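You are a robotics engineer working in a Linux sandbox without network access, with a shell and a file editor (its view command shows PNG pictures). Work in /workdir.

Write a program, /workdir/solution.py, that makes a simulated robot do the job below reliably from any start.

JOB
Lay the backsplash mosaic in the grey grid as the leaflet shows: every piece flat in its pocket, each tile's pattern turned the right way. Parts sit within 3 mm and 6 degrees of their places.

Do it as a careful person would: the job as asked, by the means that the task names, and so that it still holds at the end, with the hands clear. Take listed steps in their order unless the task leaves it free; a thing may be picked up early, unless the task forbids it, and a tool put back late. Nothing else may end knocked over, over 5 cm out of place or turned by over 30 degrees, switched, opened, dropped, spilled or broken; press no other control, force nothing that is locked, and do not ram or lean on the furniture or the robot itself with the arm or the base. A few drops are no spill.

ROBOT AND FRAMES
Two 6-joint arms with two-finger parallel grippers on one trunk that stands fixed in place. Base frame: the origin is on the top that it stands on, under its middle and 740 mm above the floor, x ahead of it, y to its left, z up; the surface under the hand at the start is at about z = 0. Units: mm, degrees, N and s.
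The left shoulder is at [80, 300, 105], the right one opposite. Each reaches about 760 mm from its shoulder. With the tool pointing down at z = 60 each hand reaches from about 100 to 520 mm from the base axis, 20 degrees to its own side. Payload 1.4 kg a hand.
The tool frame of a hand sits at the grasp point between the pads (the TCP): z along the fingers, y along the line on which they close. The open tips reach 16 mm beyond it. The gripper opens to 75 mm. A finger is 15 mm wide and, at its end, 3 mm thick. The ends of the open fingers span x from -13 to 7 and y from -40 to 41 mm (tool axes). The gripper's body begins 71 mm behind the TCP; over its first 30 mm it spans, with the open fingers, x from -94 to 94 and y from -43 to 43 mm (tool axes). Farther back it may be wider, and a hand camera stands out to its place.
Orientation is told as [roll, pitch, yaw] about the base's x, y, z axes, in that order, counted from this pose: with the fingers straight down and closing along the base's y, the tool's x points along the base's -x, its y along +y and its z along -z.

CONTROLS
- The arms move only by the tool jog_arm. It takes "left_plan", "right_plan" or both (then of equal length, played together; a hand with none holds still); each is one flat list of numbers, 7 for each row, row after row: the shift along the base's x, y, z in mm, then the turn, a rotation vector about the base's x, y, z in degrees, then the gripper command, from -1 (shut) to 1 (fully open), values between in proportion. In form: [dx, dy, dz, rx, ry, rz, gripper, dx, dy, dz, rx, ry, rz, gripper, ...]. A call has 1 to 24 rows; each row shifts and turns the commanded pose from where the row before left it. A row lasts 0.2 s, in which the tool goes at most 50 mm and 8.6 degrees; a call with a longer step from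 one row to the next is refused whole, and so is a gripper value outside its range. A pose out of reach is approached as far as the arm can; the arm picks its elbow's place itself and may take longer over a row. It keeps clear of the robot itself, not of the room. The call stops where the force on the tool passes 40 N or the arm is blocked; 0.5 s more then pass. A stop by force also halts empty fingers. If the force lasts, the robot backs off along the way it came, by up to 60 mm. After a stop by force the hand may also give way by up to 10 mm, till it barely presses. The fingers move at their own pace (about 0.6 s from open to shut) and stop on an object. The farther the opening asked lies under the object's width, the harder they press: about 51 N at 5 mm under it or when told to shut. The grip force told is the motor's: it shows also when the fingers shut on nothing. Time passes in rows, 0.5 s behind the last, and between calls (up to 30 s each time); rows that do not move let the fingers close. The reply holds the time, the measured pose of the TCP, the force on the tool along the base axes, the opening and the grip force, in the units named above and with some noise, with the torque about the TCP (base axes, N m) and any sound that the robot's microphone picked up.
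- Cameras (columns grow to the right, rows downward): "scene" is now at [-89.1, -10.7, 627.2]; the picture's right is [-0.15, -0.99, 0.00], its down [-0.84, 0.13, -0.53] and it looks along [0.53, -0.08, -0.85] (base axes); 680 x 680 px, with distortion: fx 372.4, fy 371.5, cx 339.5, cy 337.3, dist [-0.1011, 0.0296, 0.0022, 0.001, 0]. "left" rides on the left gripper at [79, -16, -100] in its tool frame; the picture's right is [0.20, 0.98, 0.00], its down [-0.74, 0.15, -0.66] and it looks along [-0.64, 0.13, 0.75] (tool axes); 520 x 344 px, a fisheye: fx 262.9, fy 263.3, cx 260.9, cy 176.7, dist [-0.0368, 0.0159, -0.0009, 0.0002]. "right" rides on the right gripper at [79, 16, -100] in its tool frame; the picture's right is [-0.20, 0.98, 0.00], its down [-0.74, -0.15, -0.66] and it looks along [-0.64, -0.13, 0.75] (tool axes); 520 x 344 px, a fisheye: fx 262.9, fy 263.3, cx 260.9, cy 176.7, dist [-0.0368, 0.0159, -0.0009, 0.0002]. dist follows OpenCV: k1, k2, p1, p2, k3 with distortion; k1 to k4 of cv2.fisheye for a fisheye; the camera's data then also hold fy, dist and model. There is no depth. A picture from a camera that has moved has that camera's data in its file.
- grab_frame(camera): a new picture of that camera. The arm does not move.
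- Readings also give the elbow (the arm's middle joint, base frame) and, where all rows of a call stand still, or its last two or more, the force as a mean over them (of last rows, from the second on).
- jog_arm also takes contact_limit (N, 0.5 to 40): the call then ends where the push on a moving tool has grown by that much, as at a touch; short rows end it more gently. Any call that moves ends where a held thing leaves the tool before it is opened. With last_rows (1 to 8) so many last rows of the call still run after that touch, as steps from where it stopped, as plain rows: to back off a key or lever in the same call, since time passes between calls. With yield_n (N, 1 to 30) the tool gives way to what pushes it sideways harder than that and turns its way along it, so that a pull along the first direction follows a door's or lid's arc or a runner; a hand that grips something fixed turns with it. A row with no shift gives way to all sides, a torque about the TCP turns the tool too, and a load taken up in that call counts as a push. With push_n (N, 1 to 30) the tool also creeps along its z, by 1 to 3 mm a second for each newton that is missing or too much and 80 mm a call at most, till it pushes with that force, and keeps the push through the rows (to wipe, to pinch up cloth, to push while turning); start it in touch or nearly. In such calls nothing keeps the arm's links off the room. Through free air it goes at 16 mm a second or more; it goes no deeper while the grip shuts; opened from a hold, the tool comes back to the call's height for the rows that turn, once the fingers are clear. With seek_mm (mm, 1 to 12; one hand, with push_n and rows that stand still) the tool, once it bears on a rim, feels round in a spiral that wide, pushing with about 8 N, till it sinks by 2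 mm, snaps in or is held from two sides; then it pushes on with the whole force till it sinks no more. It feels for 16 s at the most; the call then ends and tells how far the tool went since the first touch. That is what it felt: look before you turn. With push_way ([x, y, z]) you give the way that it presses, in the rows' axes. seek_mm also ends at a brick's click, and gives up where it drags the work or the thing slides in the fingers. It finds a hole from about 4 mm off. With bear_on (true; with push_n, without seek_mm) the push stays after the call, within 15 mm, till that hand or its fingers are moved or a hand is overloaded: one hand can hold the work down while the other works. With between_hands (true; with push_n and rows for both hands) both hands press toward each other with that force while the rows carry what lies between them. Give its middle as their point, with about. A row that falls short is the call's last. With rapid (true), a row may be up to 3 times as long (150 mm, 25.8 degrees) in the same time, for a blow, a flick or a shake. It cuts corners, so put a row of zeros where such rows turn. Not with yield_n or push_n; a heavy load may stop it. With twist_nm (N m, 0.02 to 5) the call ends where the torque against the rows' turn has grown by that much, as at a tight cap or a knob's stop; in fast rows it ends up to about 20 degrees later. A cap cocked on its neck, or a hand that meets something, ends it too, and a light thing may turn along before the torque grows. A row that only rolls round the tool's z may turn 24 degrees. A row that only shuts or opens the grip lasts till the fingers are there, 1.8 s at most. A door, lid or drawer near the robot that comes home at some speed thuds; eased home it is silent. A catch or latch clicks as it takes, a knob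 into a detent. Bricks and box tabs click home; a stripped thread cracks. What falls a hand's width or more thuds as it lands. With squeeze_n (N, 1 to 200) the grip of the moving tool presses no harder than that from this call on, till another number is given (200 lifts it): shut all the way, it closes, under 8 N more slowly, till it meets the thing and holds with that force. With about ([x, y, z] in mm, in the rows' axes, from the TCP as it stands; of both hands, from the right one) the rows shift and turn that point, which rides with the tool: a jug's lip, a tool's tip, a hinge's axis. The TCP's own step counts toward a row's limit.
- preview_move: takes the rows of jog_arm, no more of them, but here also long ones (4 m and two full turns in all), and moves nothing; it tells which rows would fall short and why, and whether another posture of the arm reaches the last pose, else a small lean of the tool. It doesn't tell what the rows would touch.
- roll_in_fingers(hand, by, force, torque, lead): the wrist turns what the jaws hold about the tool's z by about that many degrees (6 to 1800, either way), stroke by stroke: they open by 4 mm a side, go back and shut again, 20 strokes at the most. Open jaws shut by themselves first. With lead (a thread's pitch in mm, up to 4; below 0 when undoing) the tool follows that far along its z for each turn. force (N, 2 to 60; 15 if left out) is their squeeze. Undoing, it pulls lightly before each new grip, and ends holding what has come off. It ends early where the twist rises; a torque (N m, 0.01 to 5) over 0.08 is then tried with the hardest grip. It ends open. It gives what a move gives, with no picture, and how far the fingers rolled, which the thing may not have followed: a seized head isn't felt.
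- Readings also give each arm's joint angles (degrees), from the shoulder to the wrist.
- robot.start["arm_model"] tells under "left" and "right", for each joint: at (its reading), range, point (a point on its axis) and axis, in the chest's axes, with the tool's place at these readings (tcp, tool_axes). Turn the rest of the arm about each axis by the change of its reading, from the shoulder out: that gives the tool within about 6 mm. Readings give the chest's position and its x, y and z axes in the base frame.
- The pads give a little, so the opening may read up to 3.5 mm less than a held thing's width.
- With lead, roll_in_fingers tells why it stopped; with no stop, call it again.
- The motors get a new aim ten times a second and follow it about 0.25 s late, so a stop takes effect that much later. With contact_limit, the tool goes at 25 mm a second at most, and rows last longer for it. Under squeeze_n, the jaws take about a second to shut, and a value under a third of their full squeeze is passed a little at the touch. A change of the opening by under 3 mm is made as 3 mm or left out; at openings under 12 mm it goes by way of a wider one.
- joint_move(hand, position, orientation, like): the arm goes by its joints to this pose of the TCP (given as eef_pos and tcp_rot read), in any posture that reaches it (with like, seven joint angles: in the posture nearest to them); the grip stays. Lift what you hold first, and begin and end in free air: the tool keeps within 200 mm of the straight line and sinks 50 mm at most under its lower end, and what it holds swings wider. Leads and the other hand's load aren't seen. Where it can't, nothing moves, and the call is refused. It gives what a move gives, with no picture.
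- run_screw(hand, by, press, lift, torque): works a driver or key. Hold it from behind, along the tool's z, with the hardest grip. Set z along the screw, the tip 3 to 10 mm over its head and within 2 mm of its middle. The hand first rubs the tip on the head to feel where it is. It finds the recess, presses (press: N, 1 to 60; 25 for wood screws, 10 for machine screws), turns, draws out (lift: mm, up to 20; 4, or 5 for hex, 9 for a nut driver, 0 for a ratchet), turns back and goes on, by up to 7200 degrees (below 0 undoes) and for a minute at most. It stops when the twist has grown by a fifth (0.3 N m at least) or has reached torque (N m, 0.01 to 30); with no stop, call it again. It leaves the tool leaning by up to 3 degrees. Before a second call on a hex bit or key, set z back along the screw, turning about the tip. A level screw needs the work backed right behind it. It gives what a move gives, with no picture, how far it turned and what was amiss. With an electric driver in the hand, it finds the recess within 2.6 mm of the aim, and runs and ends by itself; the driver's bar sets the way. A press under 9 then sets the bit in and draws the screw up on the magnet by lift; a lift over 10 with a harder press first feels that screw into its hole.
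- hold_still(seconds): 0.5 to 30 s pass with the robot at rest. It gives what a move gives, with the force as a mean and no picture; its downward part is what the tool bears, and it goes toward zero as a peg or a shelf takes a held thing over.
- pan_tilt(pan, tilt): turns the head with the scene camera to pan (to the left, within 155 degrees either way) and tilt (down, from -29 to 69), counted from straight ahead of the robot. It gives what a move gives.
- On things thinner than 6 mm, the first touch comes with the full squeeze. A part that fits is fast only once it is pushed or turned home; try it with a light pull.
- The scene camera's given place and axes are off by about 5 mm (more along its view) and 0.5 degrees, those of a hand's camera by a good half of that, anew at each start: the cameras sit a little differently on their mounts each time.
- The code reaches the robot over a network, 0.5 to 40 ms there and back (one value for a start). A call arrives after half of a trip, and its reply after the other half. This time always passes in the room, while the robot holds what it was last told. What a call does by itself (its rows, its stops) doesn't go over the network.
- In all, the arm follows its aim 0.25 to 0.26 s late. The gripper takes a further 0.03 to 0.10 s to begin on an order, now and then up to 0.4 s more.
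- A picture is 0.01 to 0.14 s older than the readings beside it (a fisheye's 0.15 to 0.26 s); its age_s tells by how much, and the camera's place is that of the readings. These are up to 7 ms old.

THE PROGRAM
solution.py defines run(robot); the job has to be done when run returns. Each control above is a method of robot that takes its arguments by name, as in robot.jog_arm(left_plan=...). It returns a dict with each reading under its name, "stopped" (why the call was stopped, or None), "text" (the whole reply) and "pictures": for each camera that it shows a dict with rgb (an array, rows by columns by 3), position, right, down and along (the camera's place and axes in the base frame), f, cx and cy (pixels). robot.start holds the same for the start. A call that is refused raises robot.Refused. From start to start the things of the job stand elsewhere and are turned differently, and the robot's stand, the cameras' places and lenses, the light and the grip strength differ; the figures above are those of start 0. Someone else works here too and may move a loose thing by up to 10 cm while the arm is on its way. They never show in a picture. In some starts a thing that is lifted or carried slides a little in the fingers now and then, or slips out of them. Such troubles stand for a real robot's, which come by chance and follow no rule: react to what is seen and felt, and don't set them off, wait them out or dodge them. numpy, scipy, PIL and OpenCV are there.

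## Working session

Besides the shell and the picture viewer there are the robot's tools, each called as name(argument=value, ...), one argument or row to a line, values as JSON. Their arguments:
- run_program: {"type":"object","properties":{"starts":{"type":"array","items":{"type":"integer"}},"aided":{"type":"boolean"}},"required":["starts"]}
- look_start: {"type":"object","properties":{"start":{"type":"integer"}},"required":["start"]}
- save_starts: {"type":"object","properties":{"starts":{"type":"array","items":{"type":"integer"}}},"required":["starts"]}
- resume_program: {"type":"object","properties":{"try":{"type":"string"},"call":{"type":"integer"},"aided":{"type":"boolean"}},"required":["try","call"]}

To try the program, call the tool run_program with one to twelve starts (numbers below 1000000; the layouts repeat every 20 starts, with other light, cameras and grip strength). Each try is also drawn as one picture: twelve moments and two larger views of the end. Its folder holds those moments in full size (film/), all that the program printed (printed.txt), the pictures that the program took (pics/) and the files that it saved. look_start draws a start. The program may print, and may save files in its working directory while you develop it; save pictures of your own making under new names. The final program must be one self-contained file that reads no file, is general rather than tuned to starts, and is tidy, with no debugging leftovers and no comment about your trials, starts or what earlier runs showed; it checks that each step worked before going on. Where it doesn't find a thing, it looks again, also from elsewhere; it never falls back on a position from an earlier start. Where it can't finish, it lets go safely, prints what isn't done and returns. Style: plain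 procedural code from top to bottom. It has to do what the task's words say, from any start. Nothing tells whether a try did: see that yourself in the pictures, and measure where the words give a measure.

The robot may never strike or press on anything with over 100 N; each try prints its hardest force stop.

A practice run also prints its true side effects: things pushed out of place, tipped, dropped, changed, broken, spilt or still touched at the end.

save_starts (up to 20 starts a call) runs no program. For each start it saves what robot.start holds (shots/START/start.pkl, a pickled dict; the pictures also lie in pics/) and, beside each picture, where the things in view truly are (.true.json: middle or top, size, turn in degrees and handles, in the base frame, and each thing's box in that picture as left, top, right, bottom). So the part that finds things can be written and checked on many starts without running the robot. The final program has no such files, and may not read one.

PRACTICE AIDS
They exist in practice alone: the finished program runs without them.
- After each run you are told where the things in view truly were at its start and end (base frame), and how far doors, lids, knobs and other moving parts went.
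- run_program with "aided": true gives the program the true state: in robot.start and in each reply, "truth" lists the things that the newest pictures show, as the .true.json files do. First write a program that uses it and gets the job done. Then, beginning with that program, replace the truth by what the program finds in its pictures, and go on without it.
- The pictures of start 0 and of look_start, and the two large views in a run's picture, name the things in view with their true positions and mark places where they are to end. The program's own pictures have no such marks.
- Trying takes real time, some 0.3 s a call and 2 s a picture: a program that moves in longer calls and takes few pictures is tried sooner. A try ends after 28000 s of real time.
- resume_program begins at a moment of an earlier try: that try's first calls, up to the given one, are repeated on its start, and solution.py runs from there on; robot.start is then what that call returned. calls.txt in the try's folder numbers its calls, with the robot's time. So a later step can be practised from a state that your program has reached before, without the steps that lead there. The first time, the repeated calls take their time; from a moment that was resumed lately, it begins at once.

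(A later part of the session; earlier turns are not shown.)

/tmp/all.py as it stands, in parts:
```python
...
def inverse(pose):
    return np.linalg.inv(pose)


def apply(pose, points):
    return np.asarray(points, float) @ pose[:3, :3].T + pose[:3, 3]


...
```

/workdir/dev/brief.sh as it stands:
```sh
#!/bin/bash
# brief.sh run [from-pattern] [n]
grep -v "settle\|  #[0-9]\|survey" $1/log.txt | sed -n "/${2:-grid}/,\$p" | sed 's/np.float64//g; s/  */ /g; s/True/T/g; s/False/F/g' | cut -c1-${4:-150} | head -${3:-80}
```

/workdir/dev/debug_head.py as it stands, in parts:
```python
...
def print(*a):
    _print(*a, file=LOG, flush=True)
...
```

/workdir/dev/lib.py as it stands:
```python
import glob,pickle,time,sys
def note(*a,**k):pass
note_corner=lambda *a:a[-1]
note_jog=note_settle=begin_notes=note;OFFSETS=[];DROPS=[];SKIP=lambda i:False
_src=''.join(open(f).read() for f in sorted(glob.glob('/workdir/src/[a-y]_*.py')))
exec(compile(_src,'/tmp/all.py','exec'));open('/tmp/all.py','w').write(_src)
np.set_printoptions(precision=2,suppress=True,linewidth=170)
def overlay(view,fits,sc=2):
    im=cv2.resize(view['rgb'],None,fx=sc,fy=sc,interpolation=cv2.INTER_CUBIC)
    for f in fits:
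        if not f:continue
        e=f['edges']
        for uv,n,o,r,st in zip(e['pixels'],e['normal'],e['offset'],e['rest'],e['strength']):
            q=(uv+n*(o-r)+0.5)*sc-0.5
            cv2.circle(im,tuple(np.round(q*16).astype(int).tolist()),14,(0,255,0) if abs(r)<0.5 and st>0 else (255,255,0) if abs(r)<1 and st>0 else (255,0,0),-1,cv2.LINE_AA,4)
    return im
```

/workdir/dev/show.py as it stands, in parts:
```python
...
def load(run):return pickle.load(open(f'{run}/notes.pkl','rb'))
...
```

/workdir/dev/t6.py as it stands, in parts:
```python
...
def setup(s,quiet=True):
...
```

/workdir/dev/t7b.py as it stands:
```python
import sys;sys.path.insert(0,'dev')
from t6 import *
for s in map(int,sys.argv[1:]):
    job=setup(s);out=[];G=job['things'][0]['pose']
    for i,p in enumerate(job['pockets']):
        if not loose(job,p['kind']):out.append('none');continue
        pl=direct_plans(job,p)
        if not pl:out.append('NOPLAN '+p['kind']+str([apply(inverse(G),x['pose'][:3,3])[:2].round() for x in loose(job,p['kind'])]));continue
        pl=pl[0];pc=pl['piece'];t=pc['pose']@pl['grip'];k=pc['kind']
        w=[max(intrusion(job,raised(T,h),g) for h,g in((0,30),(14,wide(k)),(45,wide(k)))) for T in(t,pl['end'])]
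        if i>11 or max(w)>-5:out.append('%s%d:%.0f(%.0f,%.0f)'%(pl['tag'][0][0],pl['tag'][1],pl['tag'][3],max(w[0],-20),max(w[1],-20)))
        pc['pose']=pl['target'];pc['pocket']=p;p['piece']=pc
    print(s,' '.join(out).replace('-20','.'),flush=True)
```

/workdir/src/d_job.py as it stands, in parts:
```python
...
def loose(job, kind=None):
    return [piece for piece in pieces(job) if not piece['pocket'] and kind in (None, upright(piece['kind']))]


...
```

run_program(
  starts=[0,3,2,10],
  aided=true,
)

```text
start 0: the program ran to its end; ended at 773 s after 318 calls; force stops 0; side effects: none; picture: runs/016_start0/film.png
truly, at the start (base frame, mm): blue tile middle [180.0, 125.0, 24.0], turned -93.0 degrees; yellow tile middle [180.0, -335.0, 24.0], turned -178.0 degrees; yellow tile middle [265.0, 205.0, 24.0], turned -89.0 degrees; blue tile middle [180.0, -255.0, 24.0], turned -92.0 degrees; green tile middle [350.0, -255.0, 24.0], turned -87.0 degrees; red tile middle [265.0, -335.0, 24.0], turned 93.0 degrees; red tile middle [350.0, 205.0, 24.0], turned -2.0 degrees; green tile middle [265.0, -255.0, 24.0], turned 89.0 degrees; blue tile middle [180.0, 205.0, 24.0], turned -177.0 degrees; yellow tile middle [265.0, 125.0, 24.0], turned -1.0 degrees; yellow tile middle [350.0, -335.0, 24.0], turned 179.0 degrees; blue tile middle [350.0, 125.0, 24.0], turned 88.0 degrees; long border strip middle [285.0, 330.0, 27.0], turned 0.0 degrees; short border strip middle [285.0, 280.0, 27.0], turned 0.0 degrees; long border strip middle [285.0, -460.0, 27.0], turned 0.0 degrees; short border strip middle [285.0, -410.0, 27.0], turned 0.0 degrees
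truly, at the end (base frame, mm): blue tile middle [180.0, 125.0, 24.0], turned -93.0 degrees; yellow tile middle [180.0, -335.0, 24.0], turned -178.0 degrees; green tile middle [350.0, -255.0, 24.0], turned -87.0 degrees; red tile middle [265.0, -335.0, 24.0], turned 93.0 degrees; green tile middle [265.0, -255.0, 24.0], turned 89.0 degrees; yellow tile middle [265.0, 125.0, 24.0], turned -1.0 degrees; yellow tile middle [350.0, -335.0, 24.0], turned 179.0 degrees; blue tile middle [351.0, 126.0, 24.0], turned 85.0 degrees; long border strip middle [285.0, -460.0, 27.0], turned 0.0 degrees; short border strip middle [285.0, -410.0, 27.0], turned 0.0 degrees; corner tile middle [197.0, 48.0, 26.0], turned -90.0 degrees; corner tile middle [373.0, 49.0, 26.0], turned -1.0 degrees; corner tile middle [373.0, -180.0, 26.0], turned 180.0 degrees; purple t-shirt middle [263.0, -648.0, 38.0], its own corners (two of the hem, then the upper outer ends) [[246.0, -752.0, 2.0], [219.0, -646.0, 2.0], [368.0, -736.0, 13.0], [177.0, -729.0, 1.0]], the middle of its top edge [273.0, -545.0, 4.0], 13% lying open
real 1067 cpu 116 empty []

start 3: the program ran to its end; ended at 721 s after 297 calls; force stops 0; side effects: none; picture: runs/016_start3/film.png
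truly, at the start (base frame, mm): blue tile middle [180.0, 75.0, 24.0], turned -93.0 degrees; yellow tile middle [180.0, -385.0, 24.0], turned -178.0 degrees; yellow tile middle [265.0, 155.0, 24.0], turned -89.0 degrees; blue tile middle [180.0, -305.0, 24.0], turned -92.0 degrees; green tile middle [350.0, -305.0, 24.0], turned -87.0 degrees; red tile middle [265.0, -385.0, 24.0], turned 93.0 degrees; red tile middle [350.0, 155.0, 24.0], turned -2.0 degrees; green tile middle [265.0, -305.0, 24.0], turned 89.0 degrees; blue tile middle [180.0, 155.0, 24.0], turned -177.0 degrees; yellow tile middle [265.0, 75.0, 24.0], turned -1.0 degrees; yellow tile middle [350.0, -385.0, 24.0], turned 179.0 degrees; blue tile middle [350.0, 75.0, 24.0], turned 88.0 degrees; long border strip middle [285.0, 280.0, 27.0], turned 0.0 degrees; short border strip middle [285.0, 230.0, 27.0], turned 0.0 degrees; long border strip middle [285.0, -510.0, 27.0], turned 0.0 degrees; short border strip middle [285.0, -460.0, 27.0], turned 0.0 degrees
truly, at the end (base frame, mm): blue tile middle [180.0, 75.0, 24.0], turned -93.0 degrees; green tile middle [350.0, -305.0, 24.0], turned -87.0 degrees; red tile middle [265.0, -385.0, 24.0], turned 93.0 degrees; green tile middle [265.0, -305.0, 24.0], turned 89.0 degrees; yellow tile middle [265.0, 75.0, 24.0], turned -1.0 degrees; yellow tile middle [350.0, -385.0, 24.0], turned 179.0 degrees; blue tile middle [350.0, 76.0, 24.0], turned 88.0 degrees; long border strip middle [285.0, -510.0, 27.0], turned 0.0 degrees; short border strip middle [285.0, -460.0, 27.0], turned 0.0 degrees; corner tile middle [373.0, -1.0, 26.0], turned -89.0 degrees; corner tile middle [197.0, -1.0, 26.0], turned -90.0 degrees; corner tile middle [373.0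, -229.0, 26.0], turned -90.0 degrees; purple t-shirt middle [242.0, -707.0, 42.0], its own corners (two of the hem, then the upper outer ends) [[245.0, -802.0, 3.0], [218.0, -697.0, 2.0], [367.0, -789.0, 12.0], [178.0, -777.0, 1.0]], the middle of its top edge [270.0, -598.0, 5.0], 12% lying open
real 860 cpu 124 empty []

start 2: the program ran to its end; ended at 681 s after 277 calls; force stops 0; side effects: none; picture: runs/016_start2/film.png
truly, at the start (base frame, mm): blue tile middle [230.0, 75.0, 24.0], turned -93.0 degrees; yellow tile middle [230.0, -385.0, 24.0], turned -178.0 degrees; yellow tile middle [315.0, 155.0, 24.0], turned -89.0 degrees; blue tile middle [230.0, -305.0, 24.0], turned -92.0 degrees; green tile middle [400.0, -305.0, 24.0], turned -87.0 degrees; red tile middle [315.0, -385.0, 24.0], turned 93.0 degrees; red tile middle [400.0, 155.0, 24.0], turned -2.0 degrees; green tile middle [315.0, -305.0, 24.0], turned 89.0 degrees; blue tile middle [230.0, 155.0, 24.0], turned -177.0 degrees; yellow tile middle [315.0, 75.0, 24.0], turned -1.0 degrees; yellow tile middle [400.0, -385.0, 24.0], turned 179.0 degrees; blue tile middle [400.0, 75.0, 24.0], turned 88.0 degrees; long border strip middle [335.0, 280.0, 27.0], turned 0.0 degrees; short border strip middle [335.0, 230.0, 27.0], turned 0.0 degrees; long border strip middle [335.0, -510.0, 27.0], turned 0.0 degrees; short border strip middle [335.0, -460.0, 27.0], turned 0.0 degrees
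truly, at the end (base frame, mm): blue tile middle [230.0, 75.0, 24.0], turned -93.0 degrees; green tile middle [400.0, -305.0, 24.0], turned -87.0 degrees; red tile middle [315.0, -385.0, 24.0], turned 93.0 degrees; green tile middle [315.0, -305.0, 24.0], turned 89.0 degrees; yellow tile middle [315.0, 75.0, 24.0], turned -1.0 degrees; yellow tile middle [400.0, -385.0, 24.0], turned 179.0 degrees; blue tile middle [394.0, 70.0, 24.0], turned 107.0 degrees; long border strip middle [335.0, -510.0, 27.0], turned 0.0 degrees; short border strip middle [335.0, -460.0, 27.0], turned 0.0 degrees; corner tile middle [423.0, -1.0, 26.0], turned 90.0 degrees; corner tile middle [247.0, -1.0, 26.0], turned -1.0 degrees; corner tile middle [423.0, -229.0, 26.0], turned 90.0 degrees; purple t-shirt middle [300.0, -701.0, 41.0], its own corners (two of the hem, then the upper outer ends) [[295.0, -802.0, 2.0], [268.0, -696.0, 2.0], [418.0, -787.0, 12.0], [228.0, -777.0, 1.0]], the middle of its top edge [322.0, -596.0, 4.0], 12% lying open
real 917 cpu 130 empty []

start 10: the program ran to its end; ended at 1141 s after 417 calls; force stops 0; side effects: none; picture: runs/016_start10/film.png
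truly, at the start (base frame, mm): blue tile middle [230.0, 75.0, 24.0], turned -93.0 degrees; yellow tile middle [230.0, -385.0, 24.0], turned -178.0 degrees; yellow tile middle [315.0, 155.0, 24.0], turned -89.0 degrees; blue tile middle [230.0, -305.0, 24.0], turned -92.0 degrees; green tile middle [400.0, -305.0, 24.0], turned -87.0 degrees; red tile middle [315.0, -385.0, 24.0], turned 93.0 degrees; red tile middle [400.0, 155.0, 24.0], turned -2.0 degrees; green tile middle [315.0, -305.0, 24.0], turned 89.0 degrees; blue tile middle [230.0, 155.0, 24.0], turned -177.0 degrees; yellow tile middle [315.0, 75.0, 24.0], turned -1.0 degrees; yellow tile middle [400.0, -385.0, 24.0], turned 179.0 degrees; blue tile middle [400.0, 75.0, 24.0], turned 88.0 degrees; long border strip middle [335.0, 280.0, 27.0], turned 0.0 degrees; short border strip middle [335.0, 230.0, 27.0], turned 0.0 degrees; long border strip middle [335.0, -510.0, 27.0], turned 0.0 degrees; short border strip middle [335.0, -460.0, 27.0], turned 0.0 degrees
truly, at the end (base frame, mm): blue tile middle [230.0, 75.0, 24.0], turned -93.0 degrees; green tile middle [400.0, -305.0, 24.0], turned -87.0 degrees; red tile middle [315.0, -385.0, 24.0], turned 93.0 degrees; green tile middle [315.0, -305.0, 24.0], turned 89.0 degrees; yellow tile middle [315.0, 75.0, 24.0], turned -1.0 degrees; yellow tile middle [400.0, -385.0, 24.0], turned 179.0 degrees; blue tile middle [400.0, 75.0, 24.0], turned 88.0 degrees; long border strip middle [335.0, -510.0, 27.0], turned 0.0 degrees; short border strip middle [335.0, -460.0, 27.0], turned 0.0 degrees; corner tile middle [423.0, -2.0, 26.0], turned 0.0 degrees; corner tile middle [531.0, 96.0, 8.0], turned -88.0 degrees; corner tile middle [247.0, -1.0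, 26.0], turned 180.0 degrees; corner tile middle [423.0, -229.0, 26.0], turned 0.0 degrees; purple t-shirt middle [288.0, -708.0, 43.0], its own corners (two of the hem, then the upper outer ends) [[295.0, -802.0, 3.0], [269.0, -698.0, 2.0], [417.0, -788.0, 12.0], [228.0, -777.0, 1.0]], the middle of its top edge [319.0, -598.0, 5.0], 12% lying open
real 1274 cpu 242 empty [19]
```

```bash
cd /workdir; bash dev/brief.sh runs/016_start0 "calibrated right" 90 210
```

```text
calibrated right [0] 6 [-1.45 -1.07 0.65 -0.01 -0.05 -0.01]
 examine corner 1.03 [ 1.82 0.81 -0.74 0.02 0.05 13.87] [410.22 234.29 30.26] 0.1 [15, 16, 17, 18, 19] [T, F, F, F, F]
 TRUTH {'name': 'corner tile', 'centre': [405.0, 229.0, 22.0], 'yaw': 148.0, 'tilt': 0, 'foot_top_z': [12.0, 31.0]}
 examine toppled 0.96 [ 39.49 -82.58 -3.44 -0. 0.09 2.08] [ 513.4 -430.51 15.56] 0.1 [22, 23, 24, 25, 26] [T, T, F, F, T]
 TRUTH {'name': 'corner tile', 'centre': [504.0, -436.0, 8.0], 'yaw': 75.0, 'tilt': 90, 'foot_top_z': [0.0, 16.0]}
 examine toppled 1.35 [-0.72 -0.35 -0.43 0. -0.07 -0.47] [ 512.68 -430.86 15.12] 0.0 [27, 28, 29, 30, 31] [F, F, F, F, F]
 TRUTH {'name': 'corner tile', 'centre': [504.0, -436.0, 8.0], 'yaw': 75.0, 'tilt': 90, 'foot_top_z': [0.0, 16.0]}
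 examine corner 1.41 [ -0.96 -1.58 -0.09 0.02 -0.01 -19.99] [ 427.81 -183.91 30.91] 0.0 [34, 35, 36, 37, 38] [T, F, T, T, T]
 TRUTH {'name': 'corner tile', 'centre': [420.0, -189.0, 22.0], 'yaw': 144.0, 'tilt': 0, 'foot_top_z': [12.0, 31.0]}
 examine corner 1.43 [ 0.34 -1.64 -1.05 -0.01 0.11 -14.64] [423.74 129.53 29.95] 0.1 [39, 40, 41] [F, F, T]
corner piece at (88, 114) ('left', 0, 90, 4.4) [410. 234.] t 362.2 # 41
 close 0.97 [ 1.01 -0.58 -0.2 0.13 0.35 -2.03] [411.23 233.7 30.06] 0.4
 hand 0.84 0.81 [ 0.61 -0.05 -0.04 0.01 -0.11 -0.04] gap 15.0
 servo [0.43 0.58] [0.44 0.6 ] [4.38 4.41 4.42 4.45] 5
 examine corner 1.28 [ 0.2 0.3 -0.17 -0. -0.02 -0.8 ] [379.13 54.16 34.83] 0.0 [46, 47, 48, 49, 50] [T, T, T, T, T]
 TRUTH {'name': 'corner tile', 'centre': [373.0, 49.0, 26.0], 'yaw': -1.0, 'tilt': 0, 'foot_top_z': [16.0, 35.0]}
 SEAT corner 0.19 [0.21 0.3 ] [-0.17 -0.17 -0.17 -0.17]
corner piece at (88, -114) ('right', 0, 90, 2.9) [ 428. -184.] t 432.5 # 52
 close 1.29 [ 0.56 -0.87 0.14 0.56 -0.09 -1.35] [ 428.37 -184.78 31.05] 0.6
 hand 0.77 0.72 [-0.91 0.08 -0.16 -0.1 1.38 0.05] gap 15.1
 servo [0.23 0.9 ] [0.23 0.91] [5.51 5.52 5.51 5.52] 5
 examine corner 1.4 [ 0.42 -0.01 -0.2 -0. 0. -0.29] [ 380.85 -174.14 34.8 ] 0.0 [57, 58, 59, 60, 61] [T, T, T, T, T]
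 TRUTH {'name': 'corner tile', 'centre': [373.0, -179.0, 26.0], 'yaw': -180.0, 'tilt': 0, 'foot_top_z': [16.0, 35.0]}
 SEAT corner 0.21 [ 0.42 -0.01] [-0.2 -0.2 -0.2 -0.2]
corner piece at (-88, 114) ('left', 0, 0, 1.4) [424. 130.] t 506.0 # 63
 close 1.67 [-1.62 1.05 0.13 -0.33 -0. 0.67] [422.11 130.58 30.08] 0.3
 hand 0.93 0.95 [-1.1 0.15 0.02 0.38 -1.32 -0.07] gap 15.0
 servo [ 0.76 -0.28] [0.78 0.3 ] [5.05 5.03 5.09 5.07] 5
 examine corner 1.36 [-0.4 -0.5 0.03 -0.02 -0.01 0.02] [202.53 52.2 35.03] 0.0 [68, 69, 70, 71, 72] [T, T, T, T, T]
 TRUTH {'name': 'corner tile', 'centre': [197.0, 48.0, 26.0], 'yaw': -90.0, 'tilt': 0, 'foot_top_z': [16.0, 35.0]}
 SEAT corner 0.23 [-0.4 -0.5] [0.03 0.03 0.03 0.03]
corner piece at (-88, -114) ('right', -30, 0, 23.6) relay [ 513. -431.] t 571.6 # 72
 close 1.52 [ 0.78 1.08 0.06 0.12 0.32 -1.94] [ 513.46 -429.78 15.18] 0.4
 examine corner 1.29 [-4.69 3.45 -0.19 0.02 -0.04 0.45] [ 423.67 -181.34 30.86] 0.0 [74, 75, 76, 77, 78] [F, T, T, F, T]
 SEAT corner 102.53 [219.21 -7.48] [-4.15 -4.14 -4.14 -4.13]
corner piece at (-88, -114) ('right', 0, 270, 2.0) [ 424. -181.] t 640.0 # 78
 close 1.42 [ 0.49 -0.52 0.05 0.28 -0.25 0.49] [ 424.16 -181.85 30.91] 0.4
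 hand 0.81 0.73 [-0.95 0.1 -0.1 0.19 0.84 -0.09] gap 15.0
 servo [-0.1 -0.56] [0.1 0.57] [4.84 4.82 4.88 4.85] 5
 examine corner 1.55 [-0.25 -0.12 -0.09 -0. 0. -1.76] [ 204.18 -175.41 34.91] 0.0 [83, 84, 85, 86, 87] [T, T, T, T, T]
 SEAT corner 0.23 [-0.25 -0.12] [-0.09 -0.09 -0.09 -0.09]
verify corner piece at (88, 114) 0.79
 SEAT corner 0.08 [0.09 0.01] [ 0.07 -0.06 -0.1 -0.23]
verify corner piece at (88, -114) 0.79
 SEAT corner 0.25 [-0.12 -0.5 ] [-0.13 -0.12 -0.21 -0.2 ]
verify corner piece at (-88, 114) 0.94
 SEAT corner 0.37 [ 0.46 -0.76] [0.22 0.32 0.51 0.61]
verify corner piece at (-88, -114) 0.85
 SEAT corner 0.25 [-0.06 -0.53] [ 0.04 -0.23 0.1 -0.17]
Not done: the blue piece at (52, 78) of the grid isn't laid.
Not done: the yellow piece at (52, 26) of the grid isn't laid.
Not done: the yellow piece at (52, -26) of the grid isn't laid.
Not done: the blue piece at (52, -78) of the grid isn't laid.
Not done: the green piece at (0, 78) of the grid isn't laid.
Not done: the red piece at (0, 26) of the grid isn't laid.
Not done: the red piece at (0, -26) of the grid isn't laid.
Not done: the green piece at (0, -78) of the grid isn't laid.
Not done: the blue piece at (-52, 78) of the grid isn't laid.
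Not done: the yellow piece at (-52, 26) of the grid isn't laid.
Not done: the yellow piece at (-52, -26) of the grid isn't laid.
Not done: the blue piece at (-52, -78) of the grid isn't laid.
Not done: the short piece at (0, 114) of the grid isn't laid.
Not done: the short piece at (0, -114) of the grid isn't laid.
Not done: the long piece at (88, 0) of the grid isn't laid.
Not done: the long piece at (-88, 0) of the grid isn't laid.
```

```bash
cd /workdir; bash dev/brief.sh runs/016_start2 "calibrated right" 90 190 | grep -v "Not done\|verify" | head -60; grep survey runs/016_start2/log.txt | grep corner
```

```text
calibrated right [0] 6 [-1.75 0.83 -0.96 0.12 -0.05 -0.14]
 examine corner 0.7 [ 5.45 -10.64 2.1 -0.02 0.14 4.15] [ 454.92 -470.36 33.1 ] 0.1 [15, 16, 17, 18, 19] [F, F, F, F, T]
 examine corner 1.34 [-2.66 0.75 -0.32 0.02 -0.02 12.91] [482.08 -1.11 30.68] 0.0 [22, 23, 24, 25, 26] [T, T, T, T, T]
 TRUTH {'name': 'corner tile', 'centre': [476.0, -12.0, 22.0], 'yaw': 120.0, 'tilt': 0, 'foot_top_z': [12.0, 31.0]}
 examine corner 1.22 [ -7.81 -2.74 -0.04 -0.15 -0.07 -15.76] [512.32 111.93 18.96] 0.2 [27, 28] [F, T]
 TRUTH {'name': 'corner tile', 'centre': [506.0, 101.0, 10.0], 'yaw': 89.0, 'tilt': 0, 'foot_top_z': [0.0, 19.0]}
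 examine corner 1.39 [-0.82 -0.85 -0.3 0.02 -0.01 -1.22] [ 491.79 -280.21 30.7 ] 0.0 [29, 30, 31, 32, 33] [T, T, T, T, F]
 TRUTH {'name': 'corner tile', 'centre': [485.0, -291.0, 22.0], 'yaw': 163.0, 'tilt': 0, 'foot_top_z': [12.0, 31.0]}
corner piece at (88, 114) ('left', -22, 90, 27.7) [512. 112.] t 255.1 # 33
 close 0.37 [ 0.56 6.29 -0.05 0.41 0.11 -1.38] [512.88 118.22 18.91] 0.3
 examine corner 0.98 [-1.29 -1.34 -1.43 0.15 0.05 -1.93] [511.03 110.59 17.53] 0.0 [35, 36, 37, 38, 39] [T, T, F, F, T]
 TRUTH {'name': 'corner tile', 'centre': [506.0, 101.0, 10.0], 'yaw': 89.0, 'tilt': 0, 'foot_top_z': [0.0, 19.0]}
 SEAT corner 45.88 [ 82.53 100.53] [-17.47 -17.47 -17.47 -17.47]
corner piece at (88, 114) ('right', -14, 90, 28.3) [482. -1.] t 335.9 # 39
 close 1.72 [-0.01 -0.49 0.04 0.02 0.05 -0.77] [482.07 -1.61 30.72] 0.1
 hand 1.23 0.98 [ 0.78 0.29 0.18 0.09 0.7 -0.31] gap 15.0
 servo [ 0.02 -0.72] [0.02 0.72] [5.03 4.93 5.07 4.97] 5
 examine corner 1.15 [ 0.18 0.04 -0.17 0.02 0.03 0.76] [428.88 9.94 34.83] 0.0 [44, 45, 46, 47, 48] [T, T, T, T, T]
 TRUTH {'name': 'corner tile', 'centre': [423.0, -1.0, 26.0], 'yaw': 90.0, 'tilt': 0, 'foot_top_z': [16.0, 35.0]}
 SEAT corner 0.13 [0.17 0.05] [-0.17 -0.16 -0.17 -0.17]
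corner piece at (88, -114) ('right', -7, 90, 18.4) [ 492. -280.] t 385.1 # 48
 close 1.84 [-0.36 0.2 -0.03 0.12 0.13 -2.45] [ 491.43 -280.02 30.67] 0.2
 hand 0.95 1.02 [-0.35 0.1 -0.08 -0.03 -0.09 0.01] gap 15.0
 servo [-1.18 0.43] [1.18 0.43] [4.14 4.1 4.12 4.09] 5
 servo [0.77 0.65] [0.78 0.66] [6.16 6.17 6.12 6.13] 5
 examine corner 1.4 [ 0.11 -0.63 0.03 0. -0.02 0.96] [ 429.26 -218.74 35.03] 0.0 [54, 55, 56, 57, 58] [T, T, T, T, T]
 TRUTH {'name': 'corner tile', 'centre': [423.0, -229.0, 26.0], 'yaw': 90.0, 'tilt': 0, 'foot_top_z': [16.0, 35.0]}
 SEAT corner 0.35 [ 0.11 -0.63] [0.03 0.03 0.03 0.04]
corner piece at (-88, 114) ('left', -22, 90, 14.5) [511. 111.] t 463.1 # 58
 close 1.22 [ 1.01 0.94 0.18 -0.44 -0.16 2.08] [512.04 111.53 17.71] 0.5
 hand 1.06 0.95 [-1.14 0.4 -0.06 0.1 1.18 0.08] gap 15.0
 servo [0.56 0.09] [0.56 0.09] [4.84 4.8 4.92 4.88] 5
 examine corner 1.08 [ 0.53 0.1 -0.02 -0.02 -0.01 -3.41] [253.22 9.64 34.98] 0.0 [63, 64, 65, 66, 67] [T, T, T, T, T]
 TRUTH {'name': 'corner tile', 'centre': [247.0, -1.0, 26.0], 'yaw': -1.0, 'tilt': 0, 'foot_top_z': [16.0, 35.0]}
 SEAT corner 0.46 [0.53 0.09] [-0.02 -0.03 -0.02 -0.02]
corner piece at (-88, -114) ('right', 0, 90, 2.2) [ 455. -470.] t 552.9 # 67
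 close 1.55 [-2.65 5.4 -0.1 0.04 -0.23 -3.71] [ 452.27 -464.96 33. ] 0.1
 hand 0.73 0.68 [-0.81 0.43 -0.02 -0.16 -0.13 0.18] gap 15.0
 servo [0.03 0.09] [0.06 0.12] [5.06 5.09 5.11 5.14] 5
 examine corner 1.49 [ 0.44 -0.67 -0.17 -0.04 0.05 -1.56] [ 253.6 -219.13 34.83] 0.1 [72, 73, 74, 75, 76] [T, T, T, T, T]
 SEAT corner 0.41 [ 0.43 -0.68] [-0.16 -0.17 -0.17 -0.18]
 SEAT corner 0.23 [-0.38 0.09] [ 0.18 0.1 -0.16 -0.24]
 SEAT corner 0.28 [-0.05 -0.61] [-0.21 -0.15 -0.19 -0.13]
 SEAT corner 0.55 [0.93 0.42] [0.48 0.54 0.96 1.02]
 SEAT corner 0.36 [ 0.49 -0.78] [-0.16 -0.25 0.3 0.21]
  survey corner 0.91 [ 449. -460.] -45
  survey corner 0.8 [485.  -2.] -75
  survey corner 0.69 [520. 115.] -75
  survey corner 0.68 [ 493. -279.] -15
```

```bash
cd /workdir; bash dev/brief.sh runs/016_start10 "calibrated right" 120 170 | grep -v "Not done\|verify\|SEAT\|servo\|hand " | head -70; grep survey runs/016_start10/log.txt | grep corner
```

```text
calibrated right [0] 6 [ 1.15 -2.04 2.36 -0.11 0.16 0.06]
 examine corner 1.4 [ 2.78 -2.47 1.01 -0.02 0.1 17.23] [ 431.06 -460.19 32.01] 0.1 [15, 16, 17, 18, 19] [T, F, F, F, T]
 examine corner 0.98 [-4.16 0.11 -0.22 -0.02 0.06 -7.08] [467.86 14.75 30.78] 0.1 [22, 23, 24, 25, 26] [T, T, F, T, T]
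 TRUTH {'name': 'corner tile', 'centre': [470.0, 18.0, 22.0], 'yaw': -7.0, 'tilt': 0, 'foot_top_z': [12.0, 31.0]}
 examine corner 1.32 [ 3.49 -0.27 -0.92 0.02 0.03 -2.98] [ 451.26 -357.49 30.08] 0.0 [27, 28, 29, 30, 31] [T, T, F, F, F]
 TRUTH {'name': 'corner tile', 'centre': [456.0, -355.0, 22.0], 'yaw': 102.0, 'tilt': 0, 'foot_top_z': [12.0, 31.0]}
 examine corner 0.97 [-60.43 -79.63 11.89 -0.05 0.03 68.64] [468.88 15.08 30.89] 0.1 [32, 33, 34, 35] [T, F, F, T]
 TRUTH {'name': 'corner tile', 'centre': [470.0, 18.0, 22.0], 'yaw': -7.0, 'tilt': 0, 'foot_top_z': [12.0, 31.0]}
 examine toppled 0.84 [ 61.1 76.84 -16.66 -0.03 -0.04 8.03] [529.98 91.93 14.24] 0.1 [36, 37, 38, 39, 40] [T, T, T, T, T]
 TRUTH {'name': 'corner tile', 'centre': [531.0, 96.0, 8.0], 'yaw': -88.0, 'tilt': 90, 'foot_top_z': [0.0, 16.0]}
corner piece at (88, 114) ('left', -22, 90, 15.2) [468. 15.] t 305.9 # 42
 close 1.44 [-0.52 0.36 -0.05 -0.08 0.03 -0.34] [467.35 15.11 30.73] 0.1
 examine corner 1.17 [ 0.21 -0.75 -0.04 -0. 0.01 0.81] [420.96 -4.51 34.96] 0.0 [47, 48, 49, 50, 51] [T, T, T, T, T]
 TRUTH {'name': 'corner tile', 'centre': [423.0, -2.0, 26.0], 'yaw': 0.0, 'tilt': 0, 'foot_top_z': [16.0, 35.0]}
 examine toppled 1.15 [ 0.52 -2.08 -2.52 0.01 -0.01 77.96] [529.84 92.64 16.48] 0.0 [53, 54, 55, 56] [T, F, F, T]
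corner piece at (88, -114) ('right', 0, 270, 3.6) [ 431. -460.] t 469.2 # 56
 close 1.37 [-0.31 2.3 0.01 -0.02 0.13 0.43] [ 430.75 -457.89 32.02] 0.2
 examine corner 1.33 [ 0.29 0.48 -0.2 0.03 -0.02 0.66] [ 418.98 -231.27 34.8 ] 0.0 [61, 62, 63, 64, 65] [T, T, T, T, F]
corner piece at (-88, 114) ('right', 0, 0, 1.6) [ 451. -357.] t 534.5 # 67
 close 1.56 [-0.74 -1.46 -0.19 0.35 -0.02 0.18] [ 450.53 -358.95 29.89] 0.4
 examine corner 1.23 [ 0.3 0.12 -0.17 0.04 -0.03 -0.35] [245.05 -2.05 34.83] 0.0 [72, 73, 74, 75, 76] [T, T, T, T, T]
 TRUTH {'name': 'corner tile', 'centre': [247.0, -1.0, 26.0], 'yaw': 180.0, 'tilt': 0, 'foot_top_z': [16.0, 35.0]}
NO PLAN corner piece at (-88, -114)
 examine toppled 1.22 [ 0.06 -0.3 0.04 -0.02 -0.03 -0.45] [529.89 92.34 16.52] 0.0 [77, 78, 79, 80] [T, F, F, T]
 TRUTH {'name': 'corner tile', 'centre': [531.0, 96.0, 8.0], 'yaw': -88.0, 'tilt': 90, 'foot_top_z': [0.0, 16.0]}
NO PLAN corner piece at (-88, -114)
 examine toppled 1.17 [ 0.1 -0.16 -0.4 0.02 0.02 -0.14] [529.99 92.18 16.12] 0.0 [81, 82, 83, 84, 85] [F, T, T, F, F]
 TRUTH {'name': 'corner tile', 'centre': [531.0, 96.0, 8.0], 'yaw': -88.0, 'tilt': 90, 'foot_top_z': [0.0, 16.0]}
NO PLAN corner piece at (-88, -114)
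 examine toppled 1.03 [-0.41 0.23 0.24 0. 0.02 0.19] [529.58 92.41 16.35] 0.0 [86, 87, 88, 89] [T, T, F, F]
 TRUTH {'name': 'corner tile', 'centre': [531.0, 96.0, 8.0], 'yaw': -88.0, 'tilt': 90, 'foot_top_z': [0.0, 16.0]}
NO PLAN corner piece at (-88, -114)
 examine toppled 1.1 [ 0.38 -0.19 -0.03 -0.01 0.01 0.18] [529.96 92.23 16.33] 0.0 [90, 91, 92, 93] [T, T, F, F]
 TRUTH {'name': 'corner tile', 'centre': [531.0, 96.0, 8.0], 'yaw': -88.0, 'tilt': 90, 'foot_top_z': [0.0, 16.0]}
NO PLAN corner piece at (-88, -114)
 examine toppled 1.08 [-0.15 0.23 0.03 -0. 0.02 -1.12] [529.82 92.46 16.36] 0.0 [94, 95, 96, 97] [T, T, F, F]
 TRUTH {'name': 'corner tile', 'centre': [531.0, 96.0, 8.0], 'yaw': -88.0, 'tilt': 90, 'foot_top_z': [0.0, 16.0]}
 examine corner 1.11 [-0.57 0.33 -0.05 -0.02 0. 0.97] [420.39 -4.18 34.95] 0.0 [104, 105, 106, 107, 108] [T, T, T, T, T]
 TRUTH {'name': 'corner tile', 'centre': [423.0, -2.0, 26.0], 'yaw': 0.0, 'tilt': 0, 'foot_top_z': [16.0, 35.0]}
NO PLAN corner piece at (-88, -114)
 examine toppled 1.22 [ 0.06 0.09 0.56 0.02 -0.04 0.45] [529.88 92.55 16.92] 0.0 [109, 110, 111, 112] [T, F, F, T]
 TRUTH {'name': 'corner tile', 'centre': [531.0, 96.0, 8.0], 'yaw': -88.0, 'tilt': 90, 'foot_top_z': [0.0, 16.0]}
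NO PLAN corner piece at (-88, -114)
 examine toppled 1.12 [ 0.04 -0.2 -0.63 -0.03 -0.01 0.45] [529.92 92.34 16.29] 0.0 [113, 114, 115, 116, 117] [F, T, T, F, F]
 TRUTH {'name': 'corner tile', 'centre': [531.0, 96.0, 8.0], 'yaw': -88.0, 'tilt': 90, 'foot_top_z': [0.0, 16.0]}
NO PLAN corner piece at (-88, -114)
 examine toppled 1.1 [-0.3 0.28 0.3 0.01 0.05 -0.68] [529.62 92.63 16.59] 0.0 [118, 119, 120, 121] [T, T, F, F]
 TRUTH {'name': 'corner tile', 'centre': [531.0, 96.0, 8.0], 'yaw': -88.0, 'tilt': 90, 'foot_top_z': [0.0, 16.0]}
NO PLAN corner piece at (-88, -114)
 examine toppled 1.16 [ 0.37 -0.06 -0.03 -0.04 -0.06 -0.26] [529.99 92.57 16.56] 0.0 [122, 123, 124, 125] [T, T, F, F]
 TRUTH {'name': 'corner tile', 'centre': [531.0, 96.0, 8.0], 'yaw': -88.0, 'tilt': 90, 'foot_top_z': [0.0, 16.0]}
NO PLAN corner piece at (-88, -114)
 examine toppled 1.15 [ 0.04 -0.24 -0.32 0.05 0.02 0.74] [530.03 92.33 16.24] 0.0 [126, 127, 128, 129] [T, T, F, F]
 TRUTH {'name': 'corner tile', 'centre': [531.0, 96.0, 8.0], 'yaw': -88.0, 'tilt': 90, 'foot_top_z': [0.0, 16.0]}
 examine corner 1.14 [ 0.34 0.09 -0.14 0.08 0.01 -1.71] [420.72 -4.1 34.81] 0.1 [136, 137, 138, 139, 140] [T, T, T, T, T]
 TRUTH {'name': 'corner tile', 'centre': [423.0, -2.0, 26.0], 'yaw': 0.0, 'tilt': 0, 'foot_top_z': [16.0, 35.0]}
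  survey corner 0.9 [ 428. -458.] -15
  survey corner 0.87 [472.  15.] -90
  survey corner 0.87 [ 448. -357.] -75
  survey corner 0.82 [529.  95.] -75
  survey corner 0.74 [529.  95.] -75
```

```bash
cd /workdir; cat dev/show.py; ls runs/016_start10/pics | sed -n 36,42p; python3 - <<'E'
from PIL import Image
import glob
fs=sorted(glob.glob('/workdir/runs/016_start10/pics/*.png'))
print(len(fs),fs[:5])
E
```

```text
import sys;sys.path.insert(0,'dev')
from lib import *
def load(run):return pickle.load(open(f'{run}/notes.pkl','rb'))
def picfile(run,n):
    return sorted((f for f in glob.glob(f'{run}/pics/*.png') if not f.split('/')[-1].startswith('000')),key=lambda f:int(f.split('/')[-1].split('_')[0]))[n-1]
def getview(run,rec):
    v=dict(rec['view']);v['rgb']=cv2.imread(picfile(run,v['number']))[...,::-1].copy();v['image']=v['rgb'].astype(np.float32);v['clear']=np.ones(v['rgb'].shape[:2],np.uint8);return v
if __name__=='__main__':
    run=sys.argv[1];N=load(run);sc=float(sys.argv[2]);ims=[]
    for a in sys.argv[3:]:
        n=int(a.rstrip('r'));R=[r for r in N if r['view'].get('number')==n]
        rgb=cv2.imread(picfile(run,n))[...,::-1].copy()
        im=overlay(dict(rgb=rgb),[] if a.endswith('r') else [r['fit'] for r in R],sc)
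        if rgb.shape[0]==344:im=im[:int(250*sc)]
        cv2.putText(im,a,(5,20),0,0.7,(255,0,255),2);ims.append(im)
    c=1 if len(ims)==1 or sc>1.7 else 2 if sc>1 or len(ims)<5 else 3
    while len(ims)%c:ims.append(ims[0]*0)
    cv2.imwrite('pics/a.png',np.vstack([np.hstack(ims[i:i+c]) for i in range(0,len(ims),c)])[...,::-1])
059_right.png
061_right.json
061_right.png
064_right.json
064_right.png
066_right.json
066_right.png
143 ['/workdir/runs/016_start10/pics/000_left.png', '/workdir/runs/016_start10/pics/000_right.png', '/workdir/runs/016_start10/pics/000_scene.png', '/workdir/runs/016_start10/pics/009_scene.png', '/workdir/runs/016_start10/pics/012_scene.png']
```

```bash
cd /workdir; OMP_NUM_THREADS=1 python3 dev/show.py runs/016_start10 1.3 77r 78r 79r 80r; head -8 runs/016_start10/log.txt | cut -c1-200
```

```text
grid [ 331.72 -116.96   16.  ] -0.5185718379149753 leaflet 0.797752808988764 [178.81 -25.12 -15.98]
     #2 head (0.99, 236) [ 0.23 -0.61 -0.59  0.05 -0.01 -0.  ]
  survey blue 0.91 [228.  74.] -90
  survey red 0.91 [400. 153.] 0
  survey blue 0.91 [ 223. -306.] -90
  survey yellow 0.9 [314.  73.] 0
  survey corner 0.9 [ 428. -458.] -15
  survey blue 0.9 [400.  75.] 90
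```

View /workdir/pics/a.png

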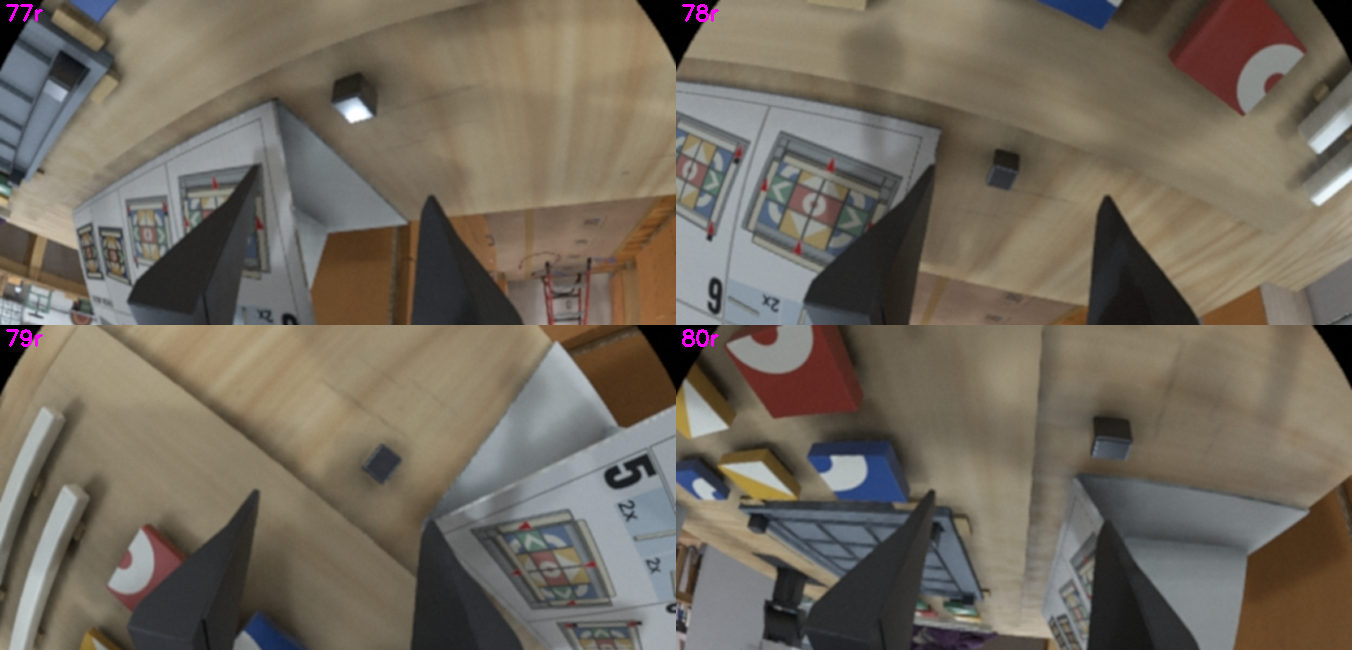

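```bash
cd /workdir; cat > dev/z2.py <<'E'
import sys;sys.path.insert(0,'dev')
from show import *
for run in sys.argv[1:]:
    N=load(run);last={}
    for r in N:
        for v in r['views']:
            T=v.get('truth') or []
            T=T['things'] if isinstance(T,dict) else T
            for t in T:
                if 'corner' in t['name'] or 'shirt' in t['name']:continue
                key=next((k for k in last if k[0]==t['name'] and np.hypot(k[1]-t['centre'][0],k[2]-t['centre'][1])<20),(t['name'],*t['centre'][:2]))
                now=(t['centre'],t['yaw'])
                if key in last and last[key][0]!=now and v['number']>last[key][1]:print(run,last[key],now,v['number'])
                if key not in last or v['number']>last[key][1]:last[key]=(now,v['number'])
E
OMP_NUM_THREADS=1 python3 dev/z2.py runs/016_start{0,2,3}; bash dev/brief.sh runs/016_start3 "calibrated right" 120 170 | grep -v "Not done\|verify\|SEAT\|servo\|hand " | head -40
```

```text
calibrated right [0] 6 [-5.49 -0.45 3.21 -0.06 -0.01 -0.02]
 examine corner 1.11 [ 2.9 -0.21 -1.38 -0.03 0.07 -4.54] [406.82 103.63 29.62] 0.1 [17, 18, 19, 20] [T, F, F, F]
 TRUTH {'name': 'corner tile', 'centre': [411.0, 107.0, 22.0], 'yaw': -78.0, 'tilt': 0, 'foot_top_z': [12.0, 31.0]}
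 examine corner 1.11 [ 0.75 -1.36 -2.6 -0.01 -0.03 -13.69] [413.67 71.68 28.4 ] 0.0 [23, 24, 25, 26] [F, F, F, T]
 TRUTH {'name': 'corner tile', 'centre': [417.0, 75.0, 22.0], 'yaw': -90.0, 'tilt': 0, 'foot_top_z': [12.0, 31.0]}
 examine toppled 1.38 [ 3.4 -2.18 -2.63 -0.07 0.05 89.4 ] [ 468.52 -380.24 16.37] 0.1 [27, 28, 29, 30, 31] [F, T, F, T, F]
 TRUTH {'name': 'corner tile', 'centre': [469.0, -377.0, 8.0], 'yaw': 104.0, 'tilt': 90, 'foot_top_z': [0.0, 16.0]}
 examine corner 1.46 [ -1.32 -1.68 -0.02 0.04 -0.01 -24.66] [ 425. -239.15 30.98] 0.0 [32, 33, 34, 35, 36] [T, F, F, T, T]
 TRUTH {'name': 'corner tile', 'centre': [426.0, -236.0, 22.0], 'yaw': -40.0, 'tilt': 0, 'foot_top_z': [12.0, 31.0]}
corner piece at (88, 114) ('left', -7, 90, 6.4) [414. 72.] t 273.0 # 36
 close 1.74 [ 2.99 0.48 -0.02 0. 0.04 0.16] [416.66 72.16 28.39] 0.0
 examine corner 1.07 [ 0.1 -1.18 0.19 -0.05 -0.03 2.7 ] [371.13 -5.12 35.19] 0.1 [42, 43, 44, 45, 46] [T, T, T, T, T]
 TRUTH {'name': 'corner tile', 'centre': [373.0, -1.0, 26.0], 'yaw': -89.0, 'tilt': 0, 'foot_top_z': [16.0, 35.0]}
corner piece at (88, -114) ('right', -7, 90, 3.7) [ 425. -239.] t 370.5 # 46
 close 1.6 [ 0.23 -0.29 0.1 0.27 -0.03 -2.84] [ 425.23 -239.44 31.08] 0.3
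 examine corner 1.51 [-0.28 0.29 0.01 0.01 0.01 -0.18] [ 371.63 -231.65 35.01] 0.0 [51, 52, 53, 54, 55] [T, T, T, T, T]
 TRUTH {'name': 'corner tile', 'centre': [373.0, -229.0, 26.0], 'yaw': -90.0, 'tilt': 0, 'foot_top_z': [16.0, 35.0]}
corner piece at (-88, 114) ('left', 0, 0, 1.3) [407. 104.] t 436.9 # 55
 close 1.77 [ 0.98 -0.62 0. -0.16 0.12 0.53] [407.8 103. 29.62] 0.3
 examine corner 1.1 [ 0.05 -1.4 0.22 0.03 0.02 -0.5 ] [195.08 -6.02 35.22] 0.0 [61, 62, 63, 64, 65] [T, T, T, T, T]
 TRUTH {'name': 'corner tile', 'centre': [197.0, -1.0, 26.0], 'yaw': -90.0, 'tilt': 0, 'foot_top_z': [16.0, 35.0]}
corner piece at (-88, -114) ('right', -30, 0, 29.5) relay [ 469. -380.] t 525.0 # 65
 close 1.33 [-1.4 -0.62 0.13 0.01 0.8 -0.62] [ 467.12 -380.86 16.5 ] 0.8
 examine corner 1.36 [-2.83 4.53 -0.34 0.05 0.03 0.22] [ 422.4 -234.91 30.74] 0.1 [67, 68, 69, 70, 71] [F, T, T, F, T]
corner piece at (-88, -114) ('right', -7, 270, 5.9) [ 422. -235.] t 588.4 # 71
 close 1.64 [ 0.86 0.06 0.01 0.19 -0. 0.73] [ 423.26 -234.85 30.74] 0.2
 examine corner 1.58 [ 0.21 -0.5 -0.11 0. -0.04 -2.44] [ 196.13 -233.12 34.89] 0.0 [76, 77, 78, 79, 80] [T, T, T, T, T]Traceback (most recent call last):
  File "/workdir/dev/z2.py", line 12, in <module>
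    now=(t['centre'],t['yaw'])
                     ~^^^^^^^
KeyError: 'yaw'
```

```bash
cd /workdir; sed -i "s/t\['yaw'\])/t.get('yaw'))/" dev/z2.py; OMP_NUM_THREADS=1 python3 dev/z2.py runs/016_start{0,2,3}; cat dev/t7b.py > /dev/null; cat > dev/z3.py <<'E'
import sys;sys.path.insert(0,'dev')
from t6 import *
for s in range(20):
    job=setup(s);G=job['things'][0]['pose'];L=job['things'][1]['pose']
    ly=apply(inverse(G),L[:3,3])[1]
    print(s,G[:2,3].round(),'leaflet y %.0f..%.0f'%(ly-211,ly+211),[tuple(apply(inverse(G),x['pose'][:3,3])[:2].round().astype(int).tolist()) for x in loose(job,'corner')],flush=True)
E
OMP_NUM_THREADS=1 python3 dev/z3.py
```

```text
runs/016_start0 (([350.0, 125.0, 24.0], 88.0), 40) ([351.0, 126.0, 24.0], 85.0) 41
runs/016_start0 (([567.0, -99.0, 133.0], -89.0), 40) ([570.0, -100.0, 133.0], -89.0) 53
runs/016_start0 (([570.0, -100.0, 133.0], -89.0), 75) ([577.0, -103.0, 133.0], -89.0) 79
runs/016_start2 (([400.0, 75.0, 24.0], 88.0), 26) ([394.0, 70.0, 24.0], 107.0) 27
runs/016_start3 (([350.0, 75.0, 24.0], 88.0), 17) ([350.0, 76.0, 24.0], 88.0) 18
runs/016_start3 (([555.0, -140.0, 133.0], -90.0), 29) ([564.0, -146.0, 133.0], -87.0) 30
0 [292. -61.] leaflet y -246..176 [(119, 293), (180, -288), (136, -122), (133, 191)]
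1 [ 280. -162.] leaflet y -228..194 [(115, 342), (145, 165), (141, -228), (173, -290)]
2 [ 341. -104.] leaflet y -236..186 [(144, 102), (180, 219), (210, 451), (184, -296)]
3 [ 284. -118.] leaflet y -237..185 [(121, 222), (130, 191), (142, -120), (181, -260)]
4 [ 290. -166.] leaflet y -221..201 [(138, -336), (147, 249), (143, 76), (146, -165)]
5 [ 329. -120.] leaflet y -222..200 [(135, -254), (144, 308), (133, 152), (147, -121)]
6 [ 288. -115.] leaflet y -237..185 [(154, -258), (133, 271), (121, -216), (134, 192)]
7 [ 282. -116.] leaflet y -255..167 [(100, -324), (159, 315), (138, -232), (149, 141)]
8 [ 326. -112.] leaflet y -237..185 [(122, -318), (112, -238), (132, 192), (142, 316)]
9 [293. -66.] leaflet y -236..186 [(118, -177), (136, -348), (139, 84), (115, 210)]
10 [ 332. -117.] leaflet y -237..185 [(100, -340), (118, -239), (139, 133), (194, 212)]
11 [ 287. -166.] leaflet y -222..200 [(153, -267), (148, 386), (132, 191), (134, -192)]
12 [ 330. -105.] leaflet y -237..185 [(110, -155), (122, -281), (144, 265), (140, 178)]
13 [281. -58.] leaflet y -248..174 [(132, -269), (135, 133), (147, -94), (112, 269)]
14 [ 276. -106.] leaflet y -253..169 [(132, -269), (139, -236), (139, 150), (141, 337)]
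15 [ 342. -116.] leaflet y -236..186 [(119, -346), (139, 232), (143, -227), (152, 131)]
16 [ 344. -119.] leaflet y -309..113 [(115, -344), (141, 269), (133, 193), (148, -148)]
17 [ 331. -111.] leaflet y -229..193 [(132, 270), (137, -217), (128, 132), (201, 439)]
18 [ 338. -121.] leaflet y -238..184 [(119, 175), (131, -250), (141, -147), (179, 356)]
19 [ 290. -163.] leaflet y -215..207 [(111, 340), (129, -292), (144, -156), (114, 193)]
```

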